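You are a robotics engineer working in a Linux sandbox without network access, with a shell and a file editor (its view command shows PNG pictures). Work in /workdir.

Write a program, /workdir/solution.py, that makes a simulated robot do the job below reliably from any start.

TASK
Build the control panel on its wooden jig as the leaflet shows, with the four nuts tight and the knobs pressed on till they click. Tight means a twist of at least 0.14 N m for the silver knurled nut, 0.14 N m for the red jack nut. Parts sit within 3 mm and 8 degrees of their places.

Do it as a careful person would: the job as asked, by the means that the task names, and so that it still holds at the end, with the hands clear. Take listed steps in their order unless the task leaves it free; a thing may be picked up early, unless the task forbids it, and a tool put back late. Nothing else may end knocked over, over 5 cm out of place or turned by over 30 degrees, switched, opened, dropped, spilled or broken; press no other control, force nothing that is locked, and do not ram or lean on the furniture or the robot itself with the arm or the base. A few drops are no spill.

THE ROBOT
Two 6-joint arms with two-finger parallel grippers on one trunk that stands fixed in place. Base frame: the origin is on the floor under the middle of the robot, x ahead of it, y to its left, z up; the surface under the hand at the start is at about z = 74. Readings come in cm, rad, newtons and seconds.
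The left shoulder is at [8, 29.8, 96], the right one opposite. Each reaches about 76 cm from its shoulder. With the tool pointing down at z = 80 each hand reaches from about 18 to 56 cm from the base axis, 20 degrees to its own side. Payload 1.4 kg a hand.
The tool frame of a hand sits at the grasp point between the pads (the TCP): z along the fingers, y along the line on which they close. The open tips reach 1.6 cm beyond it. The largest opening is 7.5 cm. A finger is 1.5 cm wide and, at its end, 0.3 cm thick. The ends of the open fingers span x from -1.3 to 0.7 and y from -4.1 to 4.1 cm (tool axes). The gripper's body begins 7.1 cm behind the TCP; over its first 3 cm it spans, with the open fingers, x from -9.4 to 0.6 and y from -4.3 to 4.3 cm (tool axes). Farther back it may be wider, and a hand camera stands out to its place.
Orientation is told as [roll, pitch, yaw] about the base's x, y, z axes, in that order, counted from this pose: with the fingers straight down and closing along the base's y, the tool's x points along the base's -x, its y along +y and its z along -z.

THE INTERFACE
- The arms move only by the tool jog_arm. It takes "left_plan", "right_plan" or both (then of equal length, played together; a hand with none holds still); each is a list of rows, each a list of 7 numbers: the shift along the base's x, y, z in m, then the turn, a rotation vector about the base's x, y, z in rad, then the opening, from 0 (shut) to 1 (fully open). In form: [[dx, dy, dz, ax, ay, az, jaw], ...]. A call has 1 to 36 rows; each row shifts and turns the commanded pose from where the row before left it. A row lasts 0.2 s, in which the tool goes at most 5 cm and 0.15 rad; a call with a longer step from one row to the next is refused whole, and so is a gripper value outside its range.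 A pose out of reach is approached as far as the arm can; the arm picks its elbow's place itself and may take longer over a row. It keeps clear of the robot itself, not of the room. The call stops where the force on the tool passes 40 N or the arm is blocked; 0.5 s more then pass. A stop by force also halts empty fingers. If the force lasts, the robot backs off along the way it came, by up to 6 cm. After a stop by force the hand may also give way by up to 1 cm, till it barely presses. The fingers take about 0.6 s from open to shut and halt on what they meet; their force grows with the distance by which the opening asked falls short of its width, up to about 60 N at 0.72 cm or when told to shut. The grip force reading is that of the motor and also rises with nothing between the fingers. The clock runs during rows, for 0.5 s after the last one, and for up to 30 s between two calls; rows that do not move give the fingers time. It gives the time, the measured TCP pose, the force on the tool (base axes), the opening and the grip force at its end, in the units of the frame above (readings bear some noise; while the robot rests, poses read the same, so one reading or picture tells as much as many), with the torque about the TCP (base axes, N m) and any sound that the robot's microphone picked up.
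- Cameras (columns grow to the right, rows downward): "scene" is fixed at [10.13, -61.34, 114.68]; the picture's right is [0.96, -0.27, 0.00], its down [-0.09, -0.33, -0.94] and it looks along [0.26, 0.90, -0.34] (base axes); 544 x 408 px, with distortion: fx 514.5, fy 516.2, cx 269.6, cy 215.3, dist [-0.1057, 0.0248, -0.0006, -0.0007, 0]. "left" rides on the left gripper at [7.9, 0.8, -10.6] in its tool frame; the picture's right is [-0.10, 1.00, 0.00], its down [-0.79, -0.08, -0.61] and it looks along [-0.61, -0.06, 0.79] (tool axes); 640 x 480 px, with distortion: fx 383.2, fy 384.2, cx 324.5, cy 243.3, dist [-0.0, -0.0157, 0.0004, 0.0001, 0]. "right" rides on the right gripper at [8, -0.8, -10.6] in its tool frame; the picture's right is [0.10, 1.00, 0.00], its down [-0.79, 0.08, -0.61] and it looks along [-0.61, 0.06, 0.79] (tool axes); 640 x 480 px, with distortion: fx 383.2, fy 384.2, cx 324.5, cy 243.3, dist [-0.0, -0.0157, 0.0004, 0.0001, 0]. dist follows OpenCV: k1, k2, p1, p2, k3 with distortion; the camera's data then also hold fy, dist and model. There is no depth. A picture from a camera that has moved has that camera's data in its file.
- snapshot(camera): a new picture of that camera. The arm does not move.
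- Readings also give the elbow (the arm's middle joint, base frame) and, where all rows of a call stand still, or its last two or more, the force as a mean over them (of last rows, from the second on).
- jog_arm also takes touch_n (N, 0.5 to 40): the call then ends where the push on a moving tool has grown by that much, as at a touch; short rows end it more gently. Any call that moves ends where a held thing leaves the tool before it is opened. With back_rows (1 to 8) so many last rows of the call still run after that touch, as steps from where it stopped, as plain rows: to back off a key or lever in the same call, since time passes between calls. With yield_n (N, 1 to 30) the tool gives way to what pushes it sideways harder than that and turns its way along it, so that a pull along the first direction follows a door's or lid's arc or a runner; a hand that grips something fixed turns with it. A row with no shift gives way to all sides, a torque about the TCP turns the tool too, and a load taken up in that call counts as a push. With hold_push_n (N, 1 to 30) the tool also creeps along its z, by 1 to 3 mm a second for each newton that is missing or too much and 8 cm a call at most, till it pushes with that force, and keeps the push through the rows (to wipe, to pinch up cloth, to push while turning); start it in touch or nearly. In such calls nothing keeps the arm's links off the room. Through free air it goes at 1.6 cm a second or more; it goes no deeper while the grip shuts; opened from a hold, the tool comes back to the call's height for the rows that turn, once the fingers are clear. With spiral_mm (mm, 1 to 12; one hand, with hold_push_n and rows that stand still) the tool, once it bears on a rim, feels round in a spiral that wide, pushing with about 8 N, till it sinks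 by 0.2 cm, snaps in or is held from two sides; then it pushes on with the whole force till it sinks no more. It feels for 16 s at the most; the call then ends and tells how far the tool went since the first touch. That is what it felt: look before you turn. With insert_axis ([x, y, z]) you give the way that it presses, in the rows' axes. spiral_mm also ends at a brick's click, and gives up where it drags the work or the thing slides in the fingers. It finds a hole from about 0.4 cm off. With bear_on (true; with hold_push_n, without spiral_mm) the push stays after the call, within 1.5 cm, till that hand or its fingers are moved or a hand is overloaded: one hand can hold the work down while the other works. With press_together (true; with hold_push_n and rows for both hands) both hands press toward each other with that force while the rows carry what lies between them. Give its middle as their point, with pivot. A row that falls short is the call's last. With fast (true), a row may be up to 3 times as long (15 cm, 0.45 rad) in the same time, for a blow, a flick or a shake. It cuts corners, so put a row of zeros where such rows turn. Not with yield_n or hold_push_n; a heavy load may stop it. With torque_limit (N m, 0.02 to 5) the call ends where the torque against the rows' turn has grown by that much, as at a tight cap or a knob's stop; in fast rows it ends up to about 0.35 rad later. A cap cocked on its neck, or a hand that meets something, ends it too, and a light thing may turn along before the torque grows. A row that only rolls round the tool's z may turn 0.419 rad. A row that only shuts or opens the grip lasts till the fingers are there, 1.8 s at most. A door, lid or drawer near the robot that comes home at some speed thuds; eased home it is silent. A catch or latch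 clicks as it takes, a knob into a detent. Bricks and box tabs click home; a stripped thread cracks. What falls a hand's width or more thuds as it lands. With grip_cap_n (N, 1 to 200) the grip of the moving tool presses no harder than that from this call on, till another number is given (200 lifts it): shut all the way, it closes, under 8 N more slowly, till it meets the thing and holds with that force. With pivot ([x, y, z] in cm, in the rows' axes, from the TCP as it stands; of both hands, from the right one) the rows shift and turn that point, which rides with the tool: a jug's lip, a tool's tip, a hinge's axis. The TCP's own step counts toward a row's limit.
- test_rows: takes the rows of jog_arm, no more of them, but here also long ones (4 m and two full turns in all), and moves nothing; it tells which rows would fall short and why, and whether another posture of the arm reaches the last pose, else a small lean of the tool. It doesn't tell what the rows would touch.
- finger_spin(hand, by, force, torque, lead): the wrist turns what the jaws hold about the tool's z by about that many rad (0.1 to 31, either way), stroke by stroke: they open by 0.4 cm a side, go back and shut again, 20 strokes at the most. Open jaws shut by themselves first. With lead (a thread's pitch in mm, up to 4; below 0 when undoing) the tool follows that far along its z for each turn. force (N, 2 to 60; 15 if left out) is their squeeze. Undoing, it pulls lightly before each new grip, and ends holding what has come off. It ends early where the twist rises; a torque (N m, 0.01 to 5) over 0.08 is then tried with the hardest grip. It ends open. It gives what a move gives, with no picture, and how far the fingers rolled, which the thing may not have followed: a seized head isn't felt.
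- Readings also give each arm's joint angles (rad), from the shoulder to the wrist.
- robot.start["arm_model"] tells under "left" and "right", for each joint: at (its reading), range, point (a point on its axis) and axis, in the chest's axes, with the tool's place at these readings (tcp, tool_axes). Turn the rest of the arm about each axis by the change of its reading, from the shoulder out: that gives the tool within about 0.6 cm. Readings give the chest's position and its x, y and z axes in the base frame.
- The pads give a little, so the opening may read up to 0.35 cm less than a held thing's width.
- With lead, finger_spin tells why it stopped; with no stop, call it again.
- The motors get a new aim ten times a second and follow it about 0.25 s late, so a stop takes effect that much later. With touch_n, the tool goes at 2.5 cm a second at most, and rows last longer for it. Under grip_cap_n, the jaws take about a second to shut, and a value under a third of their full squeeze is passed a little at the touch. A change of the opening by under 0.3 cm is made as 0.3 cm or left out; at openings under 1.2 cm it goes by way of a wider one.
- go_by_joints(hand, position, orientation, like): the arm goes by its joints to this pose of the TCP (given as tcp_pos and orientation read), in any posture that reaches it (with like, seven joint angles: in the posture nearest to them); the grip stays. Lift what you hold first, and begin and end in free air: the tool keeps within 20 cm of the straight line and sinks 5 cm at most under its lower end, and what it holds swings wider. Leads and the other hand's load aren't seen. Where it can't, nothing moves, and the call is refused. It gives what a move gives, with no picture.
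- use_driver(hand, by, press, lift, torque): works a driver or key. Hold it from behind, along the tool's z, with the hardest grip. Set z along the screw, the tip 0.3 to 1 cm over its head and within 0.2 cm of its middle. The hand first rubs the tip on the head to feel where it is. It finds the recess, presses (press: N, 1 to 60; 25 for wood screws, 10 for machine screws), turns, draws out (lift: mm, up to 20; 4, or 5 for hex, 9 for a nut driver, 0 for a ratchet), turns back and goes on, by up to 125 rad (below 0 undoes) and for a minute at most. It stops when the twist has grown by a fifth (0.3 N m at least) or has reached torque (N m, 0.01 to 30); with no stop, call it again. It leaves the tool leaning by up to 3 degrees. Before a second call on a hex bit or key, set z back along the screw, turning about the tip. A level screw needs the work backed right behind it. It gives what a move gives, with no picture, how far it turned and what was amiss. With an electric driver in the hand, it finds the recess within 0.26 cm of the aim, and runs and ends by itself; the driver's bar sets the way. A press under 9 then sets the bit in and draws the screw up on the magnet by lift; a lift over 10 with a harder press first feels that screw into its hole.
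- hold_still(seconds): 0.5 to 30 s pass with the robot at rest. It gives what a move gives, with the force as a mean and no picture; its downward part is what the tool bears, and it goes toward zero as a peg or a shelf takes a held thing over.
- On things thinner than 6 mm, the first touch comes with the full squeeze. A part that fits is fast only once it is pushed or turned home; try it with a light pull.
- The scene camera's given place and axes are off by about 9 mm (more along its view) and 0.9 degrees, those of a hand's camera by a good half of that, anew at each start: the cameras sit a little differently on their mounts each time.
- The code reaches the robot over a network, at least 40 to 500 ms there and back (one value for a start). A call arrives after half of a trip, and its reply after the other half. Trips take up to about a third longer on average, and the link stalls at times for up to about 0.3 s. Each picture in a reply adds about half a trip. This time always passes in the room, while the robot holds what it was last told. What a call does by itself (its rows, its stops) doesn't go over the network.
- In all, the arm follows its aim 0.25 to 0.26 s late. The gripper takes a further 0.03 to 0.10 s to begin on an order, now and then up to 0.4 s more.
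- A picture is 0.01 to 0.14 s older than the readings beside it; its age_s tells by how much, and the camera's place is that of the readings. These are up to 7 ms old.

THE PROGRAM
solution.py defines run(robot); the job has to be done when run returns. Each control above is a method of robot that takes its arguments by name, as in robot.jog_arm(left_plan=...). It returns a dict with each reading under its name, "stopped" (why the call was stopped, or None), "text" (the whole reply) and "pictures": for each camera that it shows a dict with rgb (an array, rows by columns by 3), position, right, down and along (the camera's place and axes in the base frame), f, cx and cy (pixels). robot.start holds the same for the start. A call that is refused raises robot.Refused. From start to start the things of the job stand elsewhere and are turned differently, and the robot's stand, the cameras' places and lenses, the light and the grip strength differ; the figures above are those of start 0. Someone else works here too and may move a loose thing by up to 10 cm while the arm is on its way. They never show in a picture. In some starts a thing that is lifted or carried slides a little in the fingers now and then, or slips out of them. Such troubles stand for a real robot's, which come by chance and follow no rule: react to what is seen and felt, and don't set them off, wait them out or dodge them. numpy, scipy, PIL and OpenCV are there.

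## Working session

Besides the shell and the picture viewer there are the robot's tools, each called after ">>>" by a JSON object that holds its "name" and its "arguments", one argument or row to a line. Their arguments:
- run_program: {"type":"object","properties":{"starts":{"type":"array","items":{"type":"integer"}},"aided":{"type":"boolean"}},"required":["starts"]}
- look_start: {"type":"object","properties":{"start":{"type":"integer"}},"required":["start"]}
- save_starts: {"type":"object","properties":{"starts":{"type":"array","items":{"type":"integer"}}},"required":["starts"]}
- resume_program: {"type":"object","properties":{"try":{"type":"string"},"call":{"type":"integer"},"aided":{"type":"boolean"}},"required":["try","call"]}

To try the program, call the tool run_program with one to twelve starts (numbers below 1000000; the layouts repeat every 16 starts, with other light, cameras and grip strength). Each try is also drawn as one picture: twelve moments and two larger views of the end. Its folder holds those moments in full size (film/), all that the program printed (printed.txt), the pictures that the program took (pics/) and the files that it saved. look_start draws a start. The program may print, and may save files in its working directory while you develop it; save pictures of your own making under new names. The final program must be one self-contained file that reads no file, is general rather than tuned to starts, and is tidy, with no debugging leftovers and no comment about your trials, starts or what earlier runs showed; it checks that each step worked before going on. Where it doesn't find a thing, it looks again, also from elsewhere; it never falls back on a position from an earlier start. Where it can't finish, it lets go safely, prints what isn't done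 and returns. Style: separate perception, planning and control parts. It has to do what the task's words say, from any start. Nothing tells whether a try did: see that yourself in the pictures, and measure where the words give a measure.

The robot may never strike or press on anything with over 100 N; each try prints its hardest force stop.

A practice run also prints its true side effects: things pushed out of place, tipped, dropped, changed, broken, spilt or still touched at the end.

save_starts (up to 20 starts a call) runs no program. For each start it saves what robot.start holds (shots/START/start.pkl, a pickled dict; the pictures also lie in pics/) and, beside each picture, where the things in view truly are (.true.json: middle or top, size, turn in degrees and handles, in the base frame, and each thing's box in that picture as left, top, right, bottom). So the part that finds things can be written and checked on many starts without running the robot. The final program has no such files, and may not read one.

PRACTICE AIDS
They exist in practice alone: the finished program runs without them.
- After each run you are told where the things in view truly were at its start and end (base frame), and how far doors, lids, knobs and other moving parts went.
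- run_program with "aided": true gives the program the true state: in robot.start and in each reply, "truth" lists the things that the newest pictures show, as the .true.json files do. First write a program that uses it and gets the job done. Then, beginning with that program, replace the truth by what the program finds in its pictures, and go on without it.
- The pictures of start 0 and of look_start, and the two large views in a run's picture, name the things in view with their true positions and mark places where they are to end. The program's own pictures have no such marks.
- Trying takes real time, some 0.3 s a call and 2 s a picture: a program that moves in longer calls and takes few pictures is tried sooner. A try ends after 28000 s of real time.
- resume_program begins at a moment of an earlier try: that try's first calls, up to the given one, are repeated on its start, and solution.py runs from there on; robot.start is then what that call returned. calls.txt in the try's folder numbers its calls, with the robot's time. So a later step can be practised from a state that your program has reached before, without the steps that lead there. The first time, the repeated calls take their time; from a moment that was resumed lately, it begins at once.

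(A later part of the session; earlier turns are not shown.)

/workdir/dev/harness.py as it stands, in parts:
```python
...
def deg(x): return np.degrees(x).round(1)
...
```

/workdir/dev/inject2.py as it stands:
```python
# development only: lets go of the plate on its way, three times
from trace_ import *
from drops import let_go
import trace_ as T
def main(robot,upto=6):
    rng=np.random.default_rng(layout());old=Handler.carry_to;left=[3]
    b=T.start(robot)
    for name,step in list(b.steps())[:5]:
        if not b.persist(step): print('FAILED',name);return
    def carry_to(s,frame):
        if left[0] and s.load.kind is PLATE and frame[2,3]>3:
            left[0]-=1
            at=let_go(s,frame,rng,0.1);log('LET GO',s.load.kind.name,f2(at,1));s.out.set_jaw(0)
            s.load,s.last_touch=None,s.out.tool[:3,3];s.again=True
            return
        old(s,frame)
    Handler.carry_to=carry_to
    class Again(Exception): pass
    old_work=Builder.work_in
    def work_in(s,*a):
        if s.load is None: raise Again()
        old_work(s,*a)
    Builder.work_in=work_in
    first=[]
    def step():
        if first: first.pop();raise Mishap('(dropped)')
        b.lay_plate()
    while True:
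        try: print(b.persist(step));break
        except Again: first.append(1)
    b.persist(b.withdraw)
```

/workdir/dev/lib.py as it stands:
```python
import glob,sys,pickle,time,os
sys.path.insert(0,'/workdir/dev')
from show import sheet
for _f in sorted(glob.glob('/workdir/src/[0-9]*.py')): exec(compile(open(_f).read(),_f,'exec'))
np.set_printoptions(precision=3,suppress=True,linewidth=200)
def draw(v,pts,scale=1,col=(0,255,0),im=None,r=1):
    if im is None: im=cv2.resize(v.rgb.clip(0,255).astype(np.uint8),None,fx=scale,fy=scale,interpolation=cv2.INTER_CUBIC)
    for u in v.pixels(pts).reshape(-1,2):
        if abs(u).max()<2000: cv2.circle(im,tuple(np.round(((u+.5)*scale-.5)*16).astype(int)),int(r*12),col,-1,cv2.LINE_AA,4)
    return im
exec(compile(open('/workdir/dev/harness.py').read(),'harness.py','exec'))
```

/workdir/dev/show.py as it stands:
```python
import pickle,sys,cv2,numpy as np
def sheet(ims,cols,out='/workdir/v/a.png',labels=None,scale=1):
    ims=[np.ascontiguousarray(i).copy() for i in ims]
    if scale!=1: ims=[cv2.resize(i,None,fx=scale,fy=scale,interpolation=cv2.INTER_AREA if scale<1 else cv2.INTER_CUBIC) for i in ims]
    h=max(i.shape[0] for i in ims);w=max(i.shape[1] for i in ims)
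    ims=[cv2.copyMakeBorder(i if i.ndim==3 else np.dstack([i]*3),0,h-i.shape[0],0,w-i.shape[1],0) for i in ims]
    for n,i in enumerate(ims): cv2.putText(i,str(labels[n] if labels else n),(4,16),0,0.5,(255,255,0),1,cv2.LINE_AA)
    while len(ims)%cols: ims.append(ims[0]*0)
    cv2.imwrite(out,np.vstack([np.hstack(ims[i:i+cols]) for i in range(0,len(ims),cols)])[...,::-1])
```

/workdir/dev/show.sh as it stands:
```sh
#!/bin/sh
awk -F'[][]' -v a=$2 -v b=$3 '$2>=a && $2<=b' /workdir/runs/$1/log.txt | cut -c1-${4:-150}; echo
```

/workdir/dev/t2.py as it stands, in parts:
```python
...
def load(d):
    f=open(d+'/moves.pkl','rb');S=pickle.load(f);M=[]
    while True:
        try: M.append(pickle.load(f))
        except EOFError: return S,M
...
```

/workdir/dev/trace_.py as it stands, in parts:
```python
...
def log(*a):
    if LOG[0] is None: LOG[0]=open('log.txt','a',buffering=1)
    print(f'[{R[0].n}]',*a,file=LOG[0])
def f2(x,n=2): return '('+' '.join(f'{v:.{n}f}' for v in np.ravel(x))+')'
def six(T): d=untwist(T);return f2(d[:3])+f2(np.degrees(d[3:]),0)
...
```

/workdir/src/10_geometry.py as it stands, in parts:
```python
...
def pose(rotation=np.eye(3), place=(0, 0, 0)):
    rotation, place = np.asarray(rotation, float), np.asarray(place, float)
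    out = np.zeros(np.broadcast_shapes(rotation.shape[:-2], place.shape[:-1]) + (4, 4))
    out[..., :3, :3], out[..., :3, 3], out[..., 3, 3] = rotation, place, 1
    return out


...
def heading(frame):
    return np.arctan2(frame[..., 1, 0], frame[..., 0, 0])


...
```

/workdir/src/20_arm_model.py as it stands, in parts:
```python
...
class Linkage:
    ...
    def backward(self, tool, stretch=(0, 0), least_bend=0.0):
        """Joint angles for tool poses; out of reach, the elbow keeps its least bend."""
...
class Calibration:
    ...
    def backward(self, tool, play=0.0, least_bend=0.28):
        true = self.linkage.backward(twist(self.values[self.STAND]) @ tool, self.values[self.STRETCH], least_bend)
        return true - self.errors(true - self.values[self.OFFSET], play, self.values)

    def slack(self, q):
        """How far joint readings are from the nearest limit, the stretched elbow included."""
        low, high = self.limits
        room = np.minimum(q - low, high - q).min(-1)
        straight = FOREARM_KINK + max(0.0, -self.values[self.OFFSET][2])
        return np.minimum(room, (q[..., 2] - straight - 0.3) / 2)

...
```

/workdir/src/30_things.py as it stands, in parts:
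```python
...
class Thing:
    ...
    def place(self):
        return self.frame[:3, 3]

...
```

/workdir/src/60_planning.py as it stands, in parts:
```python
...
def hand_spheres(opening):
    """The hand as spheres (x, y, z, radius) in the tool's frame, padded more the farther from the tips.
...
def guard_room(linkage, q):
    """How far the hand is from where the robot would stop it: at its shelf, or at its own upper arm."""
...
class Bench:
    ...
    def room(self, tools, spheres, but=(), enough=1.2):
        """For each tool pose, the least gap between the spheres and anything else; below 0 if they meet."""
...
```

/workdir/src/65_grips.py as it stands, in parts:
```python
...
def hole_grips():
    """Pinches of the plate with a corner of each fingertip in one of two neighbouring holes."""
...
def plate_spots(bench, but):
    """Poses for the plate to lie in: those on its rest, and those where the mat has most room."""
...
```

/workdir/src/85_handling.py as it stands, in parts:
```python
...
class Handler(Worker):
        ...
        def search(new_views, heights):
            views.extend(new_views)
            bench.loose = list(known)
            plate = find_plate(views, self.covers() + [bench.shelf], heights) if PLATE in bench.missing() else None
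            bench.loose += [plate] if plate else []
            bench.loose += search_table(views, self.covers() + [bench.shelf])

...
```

```bash
cd /workdir/dev; python t10.py 0 15 7; cat > t11.py <<'E'
import sys,pickle,numpy as np,re,glob,time
sys.path.insert(0,'/workdir/dev')
from lib import *
import lib, trace_
from trace_ import pl,f2,six
d=sys.argv[1]
m=re.search(r'\[(\d+)\] STEP 4',open(d+'/log.txt').read())
b=pickle.load(open(f'{d}/ck_{m[1]}.pkl','rb'));b.bench.whim=0;b.bench.unseen=[]
plate=[t for t in b.bench.loose if t.kind is PLATE][0]
print(six(plate.frame),[t.kind.name[:3]+f2(t.place[:2],1) for t in b.bench.loose])
g=hole_grips();names=list(product((0, 4.4, -4.4), (0, 180), [16, 20, 27, 35, 45, 55, -18, -23, -28, -35]))
on_rest,on_mat=plate_spots(b.bench,[plate])
print('rest',[f2(f[:2,3],1)+f'{deg(heading(f)):.0f}' for f in on_rest],'mat',[f2(f[:2,3],0)+f'{deg(heading(f)):.0f}' for f in on_mat])
def info(arm,tools,way):
    stops = pose(place=np.array([0, 0.2, 0.5, 1])[:, None] * np.asarray(way)[..., None, :]) @ tools[..., None, :, :]
    q = arm.calibration.backward(stops);slack=arm.calibration.slack(q).min(-1);q=q.reshape(-1,6)
    return slack,(guard_room(arm.linkage,q)+.3).reshape(-1,4).min(1),b.bench.room(stops.reshape(-1,4,4),hand_spheres(g.opening),[plate]).reshape(-1,4).min(1)
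for arm in b.arms:
    for nm,fr in [('here',plate.frame)]+[(f2(f[:2,3],1),f) for f in on_rest[:3]]:
        s,gu,r=info(arm,fr@g.poses[0],(LIFT if nm=='here' else 3)*UP)
        print(arm.side,nm,' '.join(f'{n[0]:.0f}/{n[1]}/{n[2]}:{a:.2f},{c:.1f},{e:.1f}' for n,a,c,e in zip(names,s,gu,r) if a>0 and c>-.3 and e>-.3))
E
python t11.py $(ls -d ../runs/0*_start288 | tail -1)
```

```text
282
0 288 NONE 3.7s
0 416 relay right cost 1.6 yaw 4 tilt -7 out(0.0 0.0 4.5) to(10.0 -8.0) | relay left cost 3.8 yaw 30 tilt -18 out(0.0 0.0 4.5) to(-10.3 0.0) | final right cost 1.5 yaw 90 tilt 10 out(0.0 0.0 4.5) 5.6s
7 439 relay left cost 3.2 yaw 179 tilt -18 out(0.0 0.0 4.5) to(-11.2 0.0) | final right cost 1.6 yaw 90 tilt -10 out(0.0 0.0 4.5) 1.9s
15 447 relay left cost 3.3 yaw 10 tilt -22 out(1.7 0.7 4.5) to(-9.7 0.0) | final left cost 1.3 yaw -90 tilt 0 out(0.0 0.0 4.5) 2.3s
7 359 relay left cost 3.1 yaw 179 tilt -18 out(0.0 0.0 4.5) to(-11.2 0.0) | final right cost 1.6 yaw 90 tilt -10 out(0.0 0.0 4.5) 2.0s
(-7.81 -7.92 -1.63)(-0 19 5) ['pla(-7.8 -7.9)', 'sil(11.8 -2.2)', 'sil(-0.6 -17.6)', 'sil(-13.8 -13.1)', 'kno(-9.6 13.9)', 'kno(14.6 16.3)', 'kno(11.6 2.8)', 'red(9.6 -20.7)']
rest ['(-11.2 0.0)0', '(-10.3 0.0)0', '(-9.7 0.0)0', '(-11.2 0.0)180', '(-10.3 0.0)180', '(-9.7 0.0)180'] mat ['(8 14)0', '(8 -14)-30', '(2 16)60', '(11 -10)30', '(12 -14)30', '(12 10)30', '(8 0)0', '(-2 16)60', '(10 -6)30', '(8 6)0']
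left here 
left (-11.2 0.0) 0/0/-18:0.66,0.3,0.6 4/0/-18:0.69,0.1,0.6 -4/0/-18:0.62,0.4,0.6
left (-10.3 0.0) 0/0/-18:0.64,0.5,0.5 0/0/-28:0.49,2.2,-0.1 4/0/-18:0.67,0.4,0.5 4/0/-28:0.51,2.1,-0.1 -4/0/-18:0.60,0.6,0.5 -4/0/-28:0.44,2.3,-0.1
left (-9.7 0.0) 0/0/-18:0.63,0.7,0.5 0/0/-23:0.55,1.7,0.2 0/0/-28:0.47,2.6,0.5 0/0/-35:0.35,4.1,-0.1 4/0/-18:0.66,0.6,0.5 4/0/-23:0.58,1.6,0.2 4/0/-28:0.50,2.6,0.5 4/0/-35:0.38,4.0,-0.1 -4/0/-18:0.59,0.8,0.5 -4/0/-23:0.51,1.7,0.2 -4/0/-28:0.43,2.7,0.5 -4/0/-35:0.31,4.1,-0.1
right here 
right (-11.2 0.0) 0/0/-18:0.26,0.7,0.6 4/0/-18:0.00,0.8,0.6 -4/0/-18:0.40,0.7,0.6
right (-10.3 0.0) 0/0/-18:0.23,1.1,0.5 0/0/-28:0.02,3.0,-0.1 -4/0/-18:0.37,1.0,0.5 -4/0/-28:0.19,3.0,-0.1
right (-9.7 0.0) 0/0/-18:0.21,1.4,0.5 0/0/-23:0.11,2.4,0.2 0/180/20:0.01,-0.2,0.4 4/180/20:0.05,-0.2,0.4 -4/0/-18:0.36,1.4,0.5 -4/0/-23:0.27,2.4,0.2 -4/0/-28:0.17,3.5,0.5 -4/0/-35:0.02,5.0,-0.1
```

```bash
cd /workdir/dev; cat >> t11.py <<'E'
print('---')
for arm in b.arms:
    s,gu,r=info(arm,plate.frame@g.poses[0],LIFT*UP)
    print(arm.side,' '.join(f'{n[0]:.0f}/{n[1]}/{n[2]}:{a:.2f},{c:.1f},{e:.1f}' for n,a,c,e in zip(names,s,gu,r) if a>-.1 and c>-1.5 and n[0]==0))
E
python t11.py $(ls -d ../runs/0*_start288 | tail -1) | sed -n '/---/,$p';python t11.py ../runs/043_start416 | sed -n '1p;/---/,$p'; ../dev/show.sh 043_start416 155 215 | cut -c1-120; ls -d ../runs/0*_start{0,96,288,416} 2>/dev/null | tr '\n' ' '
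```

```text
---
left 0/0/16:0.65,-1.0,-0.3 0/0/-18:0.17,6.1,-0.6 0/0/-23:0.08,7.2,-1.0 0/0/-28:-0.02,7.4,-1.5 0/180/-18:0.03,-1.0,-0.8
right 0/0/16:0.52,-0.6,-0.3 0/0/20:0.55,-1.5,-1.2 0/0/-18:-0.10,7.0,-0.6 0/180/-18:-0.05,-0.3,-0.8 0/180/-23:-0.02,-1.0,-1.5
(-7.79 -7.90 -1.46)(0 23 5) ['pla(-7.8 -7.9)', 'sil(-13.8 -13.0)', 'sil(11.8 -2.3)', 'sil(-0.6 -17.7)', 'kno(-9.6 13.9)', 'kno(11.6 2.7)', 'kno(14.7 16.3)', 'red(9.7 -20.8)', 'kno(10.5 -1.2)']
---
left 0/0/16:0.61,0.0,0.7 0/0/20:0.64,-0.8,-0.2 0/0/-18:0.09,7.1,-0.8 0/0/-23:-0.01,7.4,-1.2 0/180/-18:-0.01,-0.5,-0.1 0/180/-23:0.04,-1.1,-0.9
right 0/0/16:0.49,0.5,0.7 0/0/20:0.52,-0.4,-0.2 0/180/-18:-0.09,0.2,-0.1 0/180/-23:-0.05,-0.4,-0.9 0/180/-28:-0.01,-1.1,-1.6
[157]   load z-0.70 (-0.03 0.03 0.07)(0 0 -0) F(-1 1 3) M0.01 o1.86
[160]  seated 0.78 (-0.02 -0.02 -0.01)(1 -1 -0) jig 1 err(-0.0 -0.0 0.0)-0
[160] STEP 4 cpu 21
[160] relay plate (-7.8 -7.9 -1.5) right cost 1.6 yaw 4 tilt -7 out(0.0 0.0 4.5)
[163]  again 0.98 (0.15 -0.00 -0.16) jig 1 err(0.1 0.0 -0.1)1
[167]  down (-0.00 -0.01 -0.11) F(-0 -0 0) M0.01 o4.10
[168]  shut F(-0 -1 0) M0.01 o3.31
[170]  held 0.82/0.00 (0.05 0.01 -0.16)(-0 -0 -1) jig 1 (0.03 0.02 -0.04) err(0.1 -0.0 -0.1)1
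[172]  held 0.81/0.00 (0.01 -0.01 -0.00)(-0 0 -0) jig 0 (0.00 0.00 0.00) err(0.1 0.0 0.1)-0
[175]  down (-0.06 -0.01 0.11) F(1 1 7) M-0.01 o3.31
[177] relay plate (10.0 -8.0 -2.3) left cost 3.7 yaw 30 tilt -18 out(0.0 0.0 4.5)
[180]  again 0.93 (-0.20 0.04 0.04) jig 1 err(0.0 0.0 0.0)0
[183]  down (-0.11 -0.01 0.04) F(0 1 3) M-0.02 o4.14
[184]  shut F(2 -1 3) M-0.01 o3.31
[186]  held 0.90/0.00 (0.01 0.00 -0.01)(0 1 0) jig 1 (0.03 0.03 -0.01) err(-0.0 -0.0 0.0)0
[188]  held 0.92/0.00 (0.01 0.01 -0.02)(-0 1 0) jig 0 (0.00 0.00 0.00) err(-0.1 -0.0 0.0)0
[190]  down (-0.01 -0.00 0.01) F(-0 1 1) M0.02 o3.31
[192] pick plate (-10.3 0.0 -1.3) right cost 1.5 yaw 90 tilt 10 out(0.0 0.0 4.5)
[195]  again 0.91 (0.07 0.06 -0.08) jig 1 err(0.1 0.1 -0.1)0
[198]  down (0.01 -0.02 -0.10) F(-1 -3 0) M-0.03 o4.79
[199]  shut F(0 2 2) M0.01 o3.57
[201]  held 0.74/0.00 (-0.00 0.04 -0.00)(0 1 0) jig 1 (0.00 -0.05 -0.04) err(-0.0 0.0 -0.1)0
[204]  held 0.74/0.00 (0.02 -0.10 0.03)(0 -1 -0) jig 1 (0.00 -0.03 -0.05) err(0.1 0.0 -0.0)-0
[207]   load z2.50 (0.05 -0.03 0.07)(-0 0 0) F(-0 0 0) M0.00 o3.57
[209]  held 0.86/0.00 (0.00 -0.02 0.02)(-0 0 0) jig 1 (0.00 -0.03 -0.02) err(0.0 -0.1 0.0)-0
[214]   load z0.92 (-0.01 0.02 0.10)(0 0 -0) F(0 0 2) M0.02 o3.57

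../runs/013_start0 ../runs/014_start0 ../runs/017_start0 ../runs/019_start0 ../runs/023_start96 ../runs/036_start288 ../runs/040_start288 ../runs/043_start416 
```

```bash
cd /workdir && ls && wc -l src/* && cat dev/build.sh && cat solution.py
```

```text
bev0.py
crop.py
dev
kin0.py
kin1.py
mm.py
mont.py
pics
runs
sh.py
shots
solution.py
src
start0
tr.py
v
   158 src/10_geometry.py
   143 src/20_arm_model.py
   153 src/30_things.py
   291 src/40_views.py
    82 src/45_parts.py
   250 src/50_search.py
   169 src/55_strays.py
   165 src/60_planning.py
   289 src/65_grips.py
   173 src/70_arm.py
   113 src/80_skills.py
   206 src/85_handling.py
   247 src/90_job.py
  2439 total
#!/bin/sh
cat /workdir/src/[0-9]*.py > /workdir/solution.py && python -c "import ast;ast.parse(open('/workdir/solution.py').read())" && wc -l /workdir/solution.py
import sys; sys.path.insert(0,'/workdir/dev')
import inject2
def run(robot): inject2.main(robot)
```

```bash
cd /workdir && cat src/10_geometry.py src/20_arm_model.py src/30_things.py
```

```text
"""Builds the guitar control panel on its jig: parts, plate, nuts, knobs.

Lengths are in cm and angles in rad. All places are told in the jig's frame: the origin is the
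middle of the jig's top, x points away from the robot, y to its left and z up. Each arm is
calibrated against the jig from its own camera, so readings are never trusted on their own.
"""
from collections import Counter
from contextlib import suppress
from copy import copy
from dataclasses import dataclass, field, replace
from functools import cache, cached_property, partial
from itertools import chain, islice, product

import cv2
import numpy as np
from scipy.spatial.transform import Rotation

# ======================================================================================
# Geometry
# ======================================================================================

UP = np.array([0.0, 0.0, 1.0])


def turn(vector):
    return cv2.Rodrigues(np.asarray(vector, float))[0]


def turn_about(axis, angle):
    """Rotations about the x, y or z axis (0, 1, 2) for an array of angles."""
    angle = np.asarray(angle, float)
    a, b = (axis + 1) % 3, (axis + 2) % 3
    out = np.zeros(angle.shape + (3, 3))
    out[..., axis, axis] = 1
    out[..., a, a] = out[..., b, b] = np.cos(angle)
    out[..., b, a] = np.sin(angle)
    out[..., a, b] = -np.sin(angle)
    return out


def pose(rotation=np.eye(3), place=(0, 0, 0)):
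    rotation, place = np.asarray(rotation, float), np.asarray(place, float)
    out = np.zeros(np.broadcast_shapes(rotation.shape[:-2], place.shape[:-1]) + (4, 4))
    out[..., :3, :3], out[..., :3, 3], out[..., 3, 3] = rotation, place, 1
    return out


def shift(x=0.0, y=0.0, z=0.0):
    return pose(place=(x, y, z))


def upright(place, yaw=0.0):
    return pose(turn_about(2, yaw), place)


def inverse(frame):
    return np.linalg.inv(frame)


def carry(frame, points):
    return np.asarray(points) @ frame[:3, :3].T + frame[:3, 3]


def twist(six):
    return pose(turn(six[3:6]), six[:3])


def untwist(frame):
    return np.concatenate([frame[..., :3, 3], Rotation.from_matrix(frame[..., :3, :3]).as_rotvec()], -1)


def turn_to(axis):
    """A rotation that takes z to this direction."""
    return turn_about(2, np.arctan2(axis[1], axis[0])) @ turn_about(1, np.arccos(np.clip(axis[2], -1, 1)))


def heading(frame):
    return np.arctan2(frame[..., 1, 0], frame[..., 0, 0])


def lean(frame):
    return np.arccos(np.clip(frame[..., 2, 2], -1, 1))


def is_at(frame, seat, tolerance=0.2):
    gap = untwist(inverse(seat) @ frame)
    return norm(gap[:3]) < tolerance and norm(gap[3:]) < 0.12


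def mean_pose(frames):
    return frames[0] @ twist(untwist(inverse(frames[0]) @ np.array(frames)).mean(0))


def wrap(angle):
    return (angle + np.pi) % (2 * np.pi) - np.pi


def norm(vector):
    return np.linalg.norm(vector, axis=-1)


def unit(vector):
    return vector / np.maximum(norm(vector), 1e-9)[..., None]


def hand_turn(yaw, tilt=0.0):
    """The tool pointing down, turned by yaw, its fingers tilted away from the camera's side."""
    return turn_about(2, yaw) @ turn_about(1, np.pi - np.asarray(tilt))


def in_steps(start, end, stride, angle):
    """Poses along the straight way from start (left out) to end, at most so far and so much turned apart."""
    way, swing = end[:3, 3] - start[:3, 3], Rotation.from_matrix(end[:3, :3] @ start[:3, :3].T).as_rotvec()
    count = int(max(norm(way) / stride, norm(swing) / angle)) + 1
    part = np.arange(1, count + 1)[:, None] / count
    return pose(Rotation.from_rotvec(part * swing).as_matrix() @ start[:3, :3], start[:3, 3] + part * way)


def arc(middle, radius, first=0.0, last=2 * np.pi, z=0.0):
    angle = np.linspace(first, last, 49)
    rx, ry = np.broadcast_to(radius, 2)
    return np.c_[middle[0] + rx * np.cos(angle), middle[1] + ry * np.sin(angle), np.full(49, z)]


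def along(corners, count):
    """Evenly spread points on a polyline, and its directions there."""
    corners = np.array(corners, float)
    corners = np.pad(corners, ((0, 0), (0, 3 - corners.shape[1])))
    run = np.r_[0, np.cumsum(norm(np.diff(corners, axis=0)))]
    where = (np.arange(count) + 0.5) / count * run[-1]

    def at(way):
        return np.stack([np.interp(way, run, column) for column in corners.T], -1)

    return at(where), unit(at(where + 0.01) - at(where - 0.01))


def least_squares(misfit, guess, mean, information, weights=None, outlier=None, rounds=2):
    """Gauss-Newton with a Gaussian prior; misfits beyond `outlier` lose their weight."""
    values = np.array(guess, float)
    for _ in range(rounds):
        now = misfit(values)
        slope = np.stack([(misfit(values + step) - now) / 1e-5 for step in 1e-5 * np.eye(len(values))], 1)
        base = np.ones(len(now)) if weights is None else weights
        change = np.zeros(len(values))
        for _ in range(4 if outlier else 1):
            weight = base / (1 + ((now + slope @ change) / outlier) ** 2) ** 2 if outlier else base
            total = slope.T @ (slope * weight[:, None]) + information
            change = -np.linalg.solve(total, slope.T @ (weight * now) + information @ (values - mean))
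        values = values + change
    return values, total


def spread(*sigmas):
    """The information matrix of independent errors."""
    return np.diag(np.hstack(sigmas).astype(float) ** -2)


# ======================================================================================
# The arm's model
# ======================================================================================

JOINTS = [0, 1, 3, 4, 5, 6]
JOINT_LOW = np.array([-2.583, -1.536, 0.035, -1.536, 0.035, -2.059])
JOINT_HIGH = np.array([3.019, 2.059, 3.054, 1.536, 3.107, 2.059])
JOINT_STOPS = JOINT_HIGH - [0, 0, 0, 0.06, 0, 0]  # the true angles beyond which the joints don't follow
UPPER_ARM, FOREARM, FOREARM_KINK, WRIST_LINK = 26.4, 25.224, 0.2402, 7.4
HUB_TO_TCP = np.array([4.4, 0.0, 16.63])
FULL_OPENING = 7.5
TIP = 1.6
FINGER_FRONT = 0.6
FINGER_BACK = [(-0.516, 1.6), (-1.753, 0.236), (-2.889, -1.5), (-4.286, -3.5), (-6.6, -7.1)]  # x, z
FINGER_THICKNESS = [(0.265, 1.6), (0.743, -1.108), (1.192, -2.2), (1.731, -3.5), (3.4, -7.1)]  # y, z


def finger_section(z):
    """How far the finger reaches back (x) and how thick it is, at a z of the tool."""
    back, thick = np.array(FINGER_BACK)[::-1], np.array(FINGER_THICKNESS)[::-1]
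    return np.interp(z, back[:, 1], back[:, 0]), np.interp(z, thick[:, 1], thick[:, 0])


class Linkage:
    """Closed-form kinematics of one arm in the robot's base frame."""

    def __init__(self, side, chest):
        self.sense = -1 if side == "left" else 1
        self.root = np.array(chest) + [6, -30 * self.sense, 0]
        swing = (-0.4958, -0.5472, 1.6008) if side == "left" else (-0.5332, -0.4831, 1.4148)
        self.mount = pose(turn(swing), (7.95, -0.78 * self.sense, -10.63 if side == "left" else -10.77))

    def forward(self, q, stretch=(0, 0)):
        """The tool's pose, and the places of shoulder, elbow, wrist and hub."""
        pitch = np.cumsum(q[..., 1:4], -1) - [0, FOREARM_KINK, 0]
        links = np.array([UPPER_ARM + stretch[0], FOREARM + stretch[1], WRIST_LINK])
        steps = np.stack([links * np.sin(pitch), 0 * pitch, links * np.cos(pitch)], -1)
        steps = np.concatenate([np.broadcast_to([2.0, 0, 0], steps[..., :1, :].shape), steps], -2)
        slew = turn_about(2, self.sense * q[..., 0])
        places = self.root + np.cumsum(steps, -2) @ np.swapaxes(slew, -1, -2)
        axes = (slew @ turn_about(1, pitch[..., 2]) @ turn_about(0, self.sense * (q[..., 4] - np.pi / 2))
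                @ turn_about(2, self.sense * q[..., 5]))
        return pose(axes, places[..., 3, :] + axes @ HUB_TO_TCP), places

    def backward(self, tool, stretch=(0, 0), least_bend=0.0):
        """Joint angles for tool poses; out of reach, the elbow keeps its least bend."""
        hub = tool[..., :3, 3] - tool[..., :3, :3] @ HUB_TO_TCP - self.root
        slew = np.arctan2(hub[..., 1], hub[..., 0])
        axes = turn_about(2, -slew) @ tool[..., :3, :3]
        pitch = np.arctan2(axes[..., 0, 2], axes[..., 2, 2]) % (2 * np.pi)
        out = np.hypot(hub[..., 0], hub[..., 1]) - 2 - WRIST_LINK * np.sin(pitch)
        high = hub[..., 2] - WRIST_LINK * np.cos(pitch)
        upper, fore = UPPER_ARM + stretch[0], FOREARM + stretch[1]
        bend = np.arccos(np.clip((out ** 2 + high ** 2 - upper ** 2 - fore ** 2) / (2 * upper * fore), -1, 1))
        bend = np.maximum(bend, least_bend)
        shoulder = np.arctan2(out, high) - np.arctan2(fore * np.sin(bend), upper + fore * np.cos(bend))
        elbow = bend + FOREARM_KINK
        return np.stack([self.sense * slew, shoulder, elbow, pitch - shoulder - elbow,
                         np.pi / 2 - self.sense * np.arcsin(np.clip(axes[..., 1, 2], -1, 1)),
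                         self.sense * np.arctan2(axes[..., 1, 0], axes[..., 1, 1])], -1)

    def levers(self, q):
        """Roughly how hard the arm's weight pulls on the four joints that bear it."""
        tool, places = self.forward(q * [0, 1, 1, 1, 1, 1])
        hand = tool[..., :3, 3] + tool[..., :3, :3] @ [-3.0, 0, -10]
        return np.stack([places[..., 2, 0] - 40, places[..., 2, 0] - places[..., 1, 0] - 20,
                         hand[..., 0] - places[..., 2, 0], hand[..., 1] - places[..., 3, 1]], -1) / 20


class Calibration:
    """Where one arm truly is over the jig, learnt from its camera's sightings of the jig."""

    STAND, OFFSET, MOUNT, SAG, STRETCH, PLAY = (slice(0, 6), slice(6, 12), slice(12, 18),
                                                slice(18, 22), slice(22, 24), slice(24, 27))
    LOOSE_JOINTS = [0, 4, 5]

    def __init__(self, linkage):
        self.linkage = linkage
        self.mean = np.zeros(27)
        self.mean[:3] = 40, 0, 76.5
        self.information = spread(30, 30, 0.5, 0.015, 0.015, 0.2, 0.015, 0.02, 0.02, 0.07, 0.07, 0.07,
                                  [0.4] * 3, [0.006] * 3, [0.006] * 4, [0.25] * 2, [0.0015] * 3)
        self.values = self.mean.copy()
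        self.sightings = []

    @property
    def stand(self):
        """The robot's base frame."""
        return inverse(twist(self.values[self.STAND]))

    @property
    def mount(self):
        return twist(self.values[self.MOUNT]) @ self.linkage.mount

    @property
    def limits(self):
        """The least and the greatest joint readings that the arm can get to."""
        offsets = self.values[self.OFFSET]
        return np.maximum(JOINT_LOW, JOINT_LOW - offsets), np.minimum(JOINT_HIGH, JOINT_STOPS - offsets)

    def set_mount(self, values, information):
        self.mean[self.MOUNT] = self.values[self.MOUNT] = values
        self.information[self.MOUNT, self.MOUNT] = information

    def errors(self, q, play, values):
        error = np.broadcast_to(values[self.OFFSET], q.shape).copy()
        error[..., 1:5] += values[self.SAG] * self.linkage.levers(q)
        error[..., self.LOOSE_JOINTS] += values[self.PLAY] * play
        return error

    def forward(self, q, play=0.0, values=None):
        values = self.values if values is None else values
        tool, places = self.linkage.forward(q + self.errors(q, play, values), values[self.STRETCH])
        stand = inverse(twist(values[self.STAND]))
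        return stand @ tool, carry(stand, places)

    def backward(self, tool, play=0.0, least_bend=0.28):
        true = self.linkage.backward(twist(self.values[self.STAND]) @ tool, self.values[self.STRETCH], least_bend)
        return true - self.errors(true - self.values[self.OFFSET], play, self.values)

    def slack(self, q):
        """How far joint readings are from the nearest limit, the stretched elbow included."""
        low, high = self.limits
        room = np.minimum(q - low, high - q).min(-1)
        straight = FOREARM_KINK + max(0.0, -self.values[self.OFFSET][2])
        return np.minimum(room, (q[..., 2] - straight - 0.3) / 2)

    def learn(self, q, play, eye, covariance):
        """Takes in a camera pose over the jig; the covariance is that of the tool's pose."""
        steadiness = np.diag(np.r_[[0.03] * 3, [0.0012] * 3] ** 2)
        self.sightings.append((q, play, eye, np.linalg.inv(np.linalg.cholesky(covariance + steadiness))))
        q, play, eyes, whiten = (np.array(column) for column in zip(*self.sightings[-80:]))

        def misfit(values):
            seen = eyes @ inverse(twist(values[self.MOUNT]) @ self.linkage.mount)
            gap = untwist(inverse(self.forward(q, play, values)[0]) @ seen)
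            return (whiten @ gap[..., None]).ravel()

        first = len(q) < 8
        self.values, _ = least_squares(misfit, self.values, self.mean, self.information,
                                       outlier=None if first else 6.0, rounds=4 if first else 1)


# ======================================================================================
# The things of the job
# ======================================================================================

TABLE = -2.5
JIG_HALF = np.array([3.9, 10.0])
JIG_CORNER = 0.52
POCKET_DEPTH, SHAFT_TOP = 0.6, 3.0
POCKETS = np.array([[0.896, y, -POCKET_DEPTH] for y in (6.6, 2.2, -2.2, -6.6)])
POCKET_RADII = (1.266, 1.266, 1.266, 1.068)
SLOT_HALF_WIDTH, SLOT_LENGTH = 0.875, 2.46
LABEL_X = -2.796
VOL_STROKES = [[(-1.255, 0.382), (-1.017, -0.304)], [(-0.863, -0.292), (-0.623, 0.393)],
               arc((0.05, 0), (0.383, 0.412))[:, :2], [(0.763, 0.39), (0.763, -0.27)],
               [(0.88, -0.389), (1.32, -0.389)]]
TONE_STROKES = [[(-1.39, 0.286), (-0.88, 0.286)], [(-1.12, 0.18), (-1.12, -0.29)],
                arc((-0.419, 0), (0.292, 0.317))[:, :2], [(0.128, 0.1), (0.128, -0.29)],
                [(0.608, 0.29), (0.608, -0.1)], [(0.91, 0.24), (0.91, -0.24)],
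                [(0.98, 0.296), (1.32, 0.296)], [(0.98, 0), (1.32, 0)], [(0.98, -0.303), (1.32, -0.303)]]
OUT_STROKES = [arc((-0.886, 0.01), (0.382, 0.411))[:, :2], [(-0.166, 0.39), (-0.166, -0.1)],
               [(0.46, -0.1), (0.46, 0.39)], [(0.68, 0.396), (1.39, 0.396)], [(1.057, 0.24), (1.057, -0.39)]]
LABELS = [VOL_STROKES, VOL_STROKES, TONE_STROKES, OUT_STROKES]


@dataclass(frozen=True)
class Solid:
    """An upright prism: a box of half sizes `half` about `middle`, rounded off by `radius`."""
    radius: float
    low: float
    high: float
    half: tuple = (0.0, 0.0)
    middle: tuple = (0.0, 0.0)
    taper: float = 0.0

    def beside(self, points):
        offset = points[..., :2] - self.middle
        beyond = np.abs(offset) - self.half
        outside = norm(np.maximum(beyond, 0)) + np.minimum(beyond.max(-1), 0)
        return outside - self.radius - self.taper * np.clip(offset[..., 1], -self.half[1], self.half[1])

    def distance(self, points):
        beside = self.beside(points)
        above = np.maximum(points[..., 2] - self.high, self.low - points[..., 2])
        return np.hypot(np.maximum(beside, 0), np.maximum(above, 0)) + np.minimum(np.maximum(beside, above), 0)

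    def blocks(self, points, eye, margin):
        """Whether the sight lines from the eye to the points pass through."""
        sight, to_middle = eye - points, np.array([*self.middle, (self.low + self.high) / 2]) - points
        reach, length = np.hypot(np.hypot(*self.half) + self.radius + 0.5, (self.high - self.low) / 2), norm(sight)
        nearest = (to_middle * sight).sum(1) / length ** 2
        near = norm(to_middle - nearest[:, None] * sight) < reach
        if near.any():
            points, sight, nearest, reach = points[near], sight[near], nearest[near], reach / length[near]
            levels = np.sort(([self.low, self.high - 0.01] - points[:, 2:]) / (sight[:, 2:] + 1e-9), 1)
            enter, leave = np.maximum(levels[:, 0], nearest - reach).clip(0), np.minimum(levels[:, 1], nearest + reach)
            part = enter[:, None] + (leave - enter)[:, None] * np.linspace(0.03, 1, 12)
            beside = self.beside(points[:, None] + part[..., None] * sight[:, None])
            near[near] = (beside < margin).any(1) & (leave > enter + 1e-5) & (enter < 1)
        return near


@dataclass(frozen=True, eq=False)
class Kind:
    """A kind of thing. Round ones stand on their origin, with a tab toward -x if they have one."""
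    name: str
    solids: tuple
    rings: tuple = ()
    radius: float = 0.0
    height: float = 0.0
    has_tab: bool = False

    @property
    def width(self):
        """What the fingers take between them."""
        return 2 * self.radius

    @property
    def middle(self):
        return self.height / 2 * UP

    @cached_property
    def extent(self):
        """How far it reaches from its origin."""
        return max(np.hypot(norm(np.abs(solid.middle) + solid.half) + solid.radius, max(solid.high, -solid.low))
                   for solid in self.solids)


TAB = (Solid(0, 0.1, 0.31, (0.6, 0.8), (-1.45, 0)), Solid(0, 0.3, 0.43, (0.35, 0.7), (-2.0, 0)))
POT = dict(solids=(Solid(1.2, 0, 1.4), Solid(0.435, 1.4, 2.0), Solid(0.3, 2.0, 3.55)) + TAB,
           rings=((1.2, 0.1), (1.2, 1.4), (0.435, 1.4), (0.435, 2.0), (0.21, 3.6)), radius=1.2, height=3.6, has_tab=True)
VOLUME = Kind("volume potentiometer", **POT)
TONE = Kind("tone potentiometer", **POT)
JACK = Kind("jack socket", (Solid(0.99, 0, 1.4), Solid(0.465, 1.4, 2.1)) + TAB,
            ((0.99, 0.1), (0.99, 1.4), (0.465, 1.4), (0.465, 2.1), (0.272, 2.1)), 0.99, 2.1, True)
SILVER_NUT = Kind("silver nut", (Solid(0.85, 0, 0.8),), ((0.85, 0), (0.85, 0.8), (0.467, 0.8)), 0.85, 0.8)
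RED_NUT = Kind("red nut", (Solid(1.05, 0, 0.8),), ((1.05, 0), (1.05, 0.8), (0.463, 0.8)), 1.05, 0.8)
KNOB = Kind("knob", (Solid(1.34, 0, 0.2), Solid(0.96, 0.45, 1.8)), ((1.346, 0), (0.711, 1.89)), 0.96, 1.9)
PLATE_HOLES = np.array([[0.0, y, 0.0] for y in (6.6, 2.2, -2.2, -6.6)])
PLATE_THICKNESS = 0.2
PLATE = Kind("plate", (Solid(1.78, -PLATE_THICKNESS, 0, (0, 7.1), (0, -0.31), 0.0423),), radius=1.9)
JIG = Kind("jig", (Solid(JIG_CORNER, TABLE, 0, tuple(JIG_HALF - JIG_CORNER)),))
REST = Kind("plate rest", tuple(Solid(0, TABLE, TABLE + 1.0, (2.4, 0.4), (-11.2, y)) for y in (4.5, -4.5))
            + (Solid(0, TABLE, TABLE + 0.4, (0.8, 5.6), (-11.2, 0)),))
KIT = {VOLUME: 2, TONE: 1, JACK: 1, PLATE: 1, SILVER_NUT: 3, RED_NUT: 1, KNOB: 3}
NUTS = (SILVER_NUT, RED_NUT)
REST_TOP = np.array([-11.2, 0, TABLE + 1.0])


@dataclass(eq=False)
class Thing:
    kind: Kind
    frame: np.ndarray = field(default_factory=lambda: np.eye(4))

    @property
    def place(self):
        return self.frame[:3, 3]

    @property
    def is_stray(self):
        """Whether it is a round part that doesn't stand on the table."""
        return self.kind is not PLATE and (lean(self.frame) > 0.01 or self.place[2] > TABLE + 0.01)

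    def distance(self, points):
        local = carry(inverse(self.frame), points)
        return np.min([solid.distance(local) for solid in self.kind.solids], 0)


def lying(kind, spot, yaw):
    """The pose of a thing that lies on a level surface."""
    return upright(spot + (PLATE_THICKNESS if kind is PLATE else 0) * UP, yaw)


def turned_over(kind, frame):
    return frame @ pose(turn_about(0, np.pi), 2 * kind.middle)


def rims(kind):
    """Points on the rims of a round part."""
    return np.vstack([arc((0, 0), solid.radius, z=z) for solid in kind.solids if solid.radius
                      for z in (solid.low, solid.high)])


def hidden(points, eye, things, margin=0.0):
    """Which points the things hide from the eye."""
    covered = np.zeros(len(points), bool)
    for thing in things:
        back = inverse(thing.frame)
        local, local_eye = carry(back, points), carry(back, eye)
        for solid in thing.kind.solids:
            covered |= solid.blocks(local, local_eye, margin)
    return covered
```

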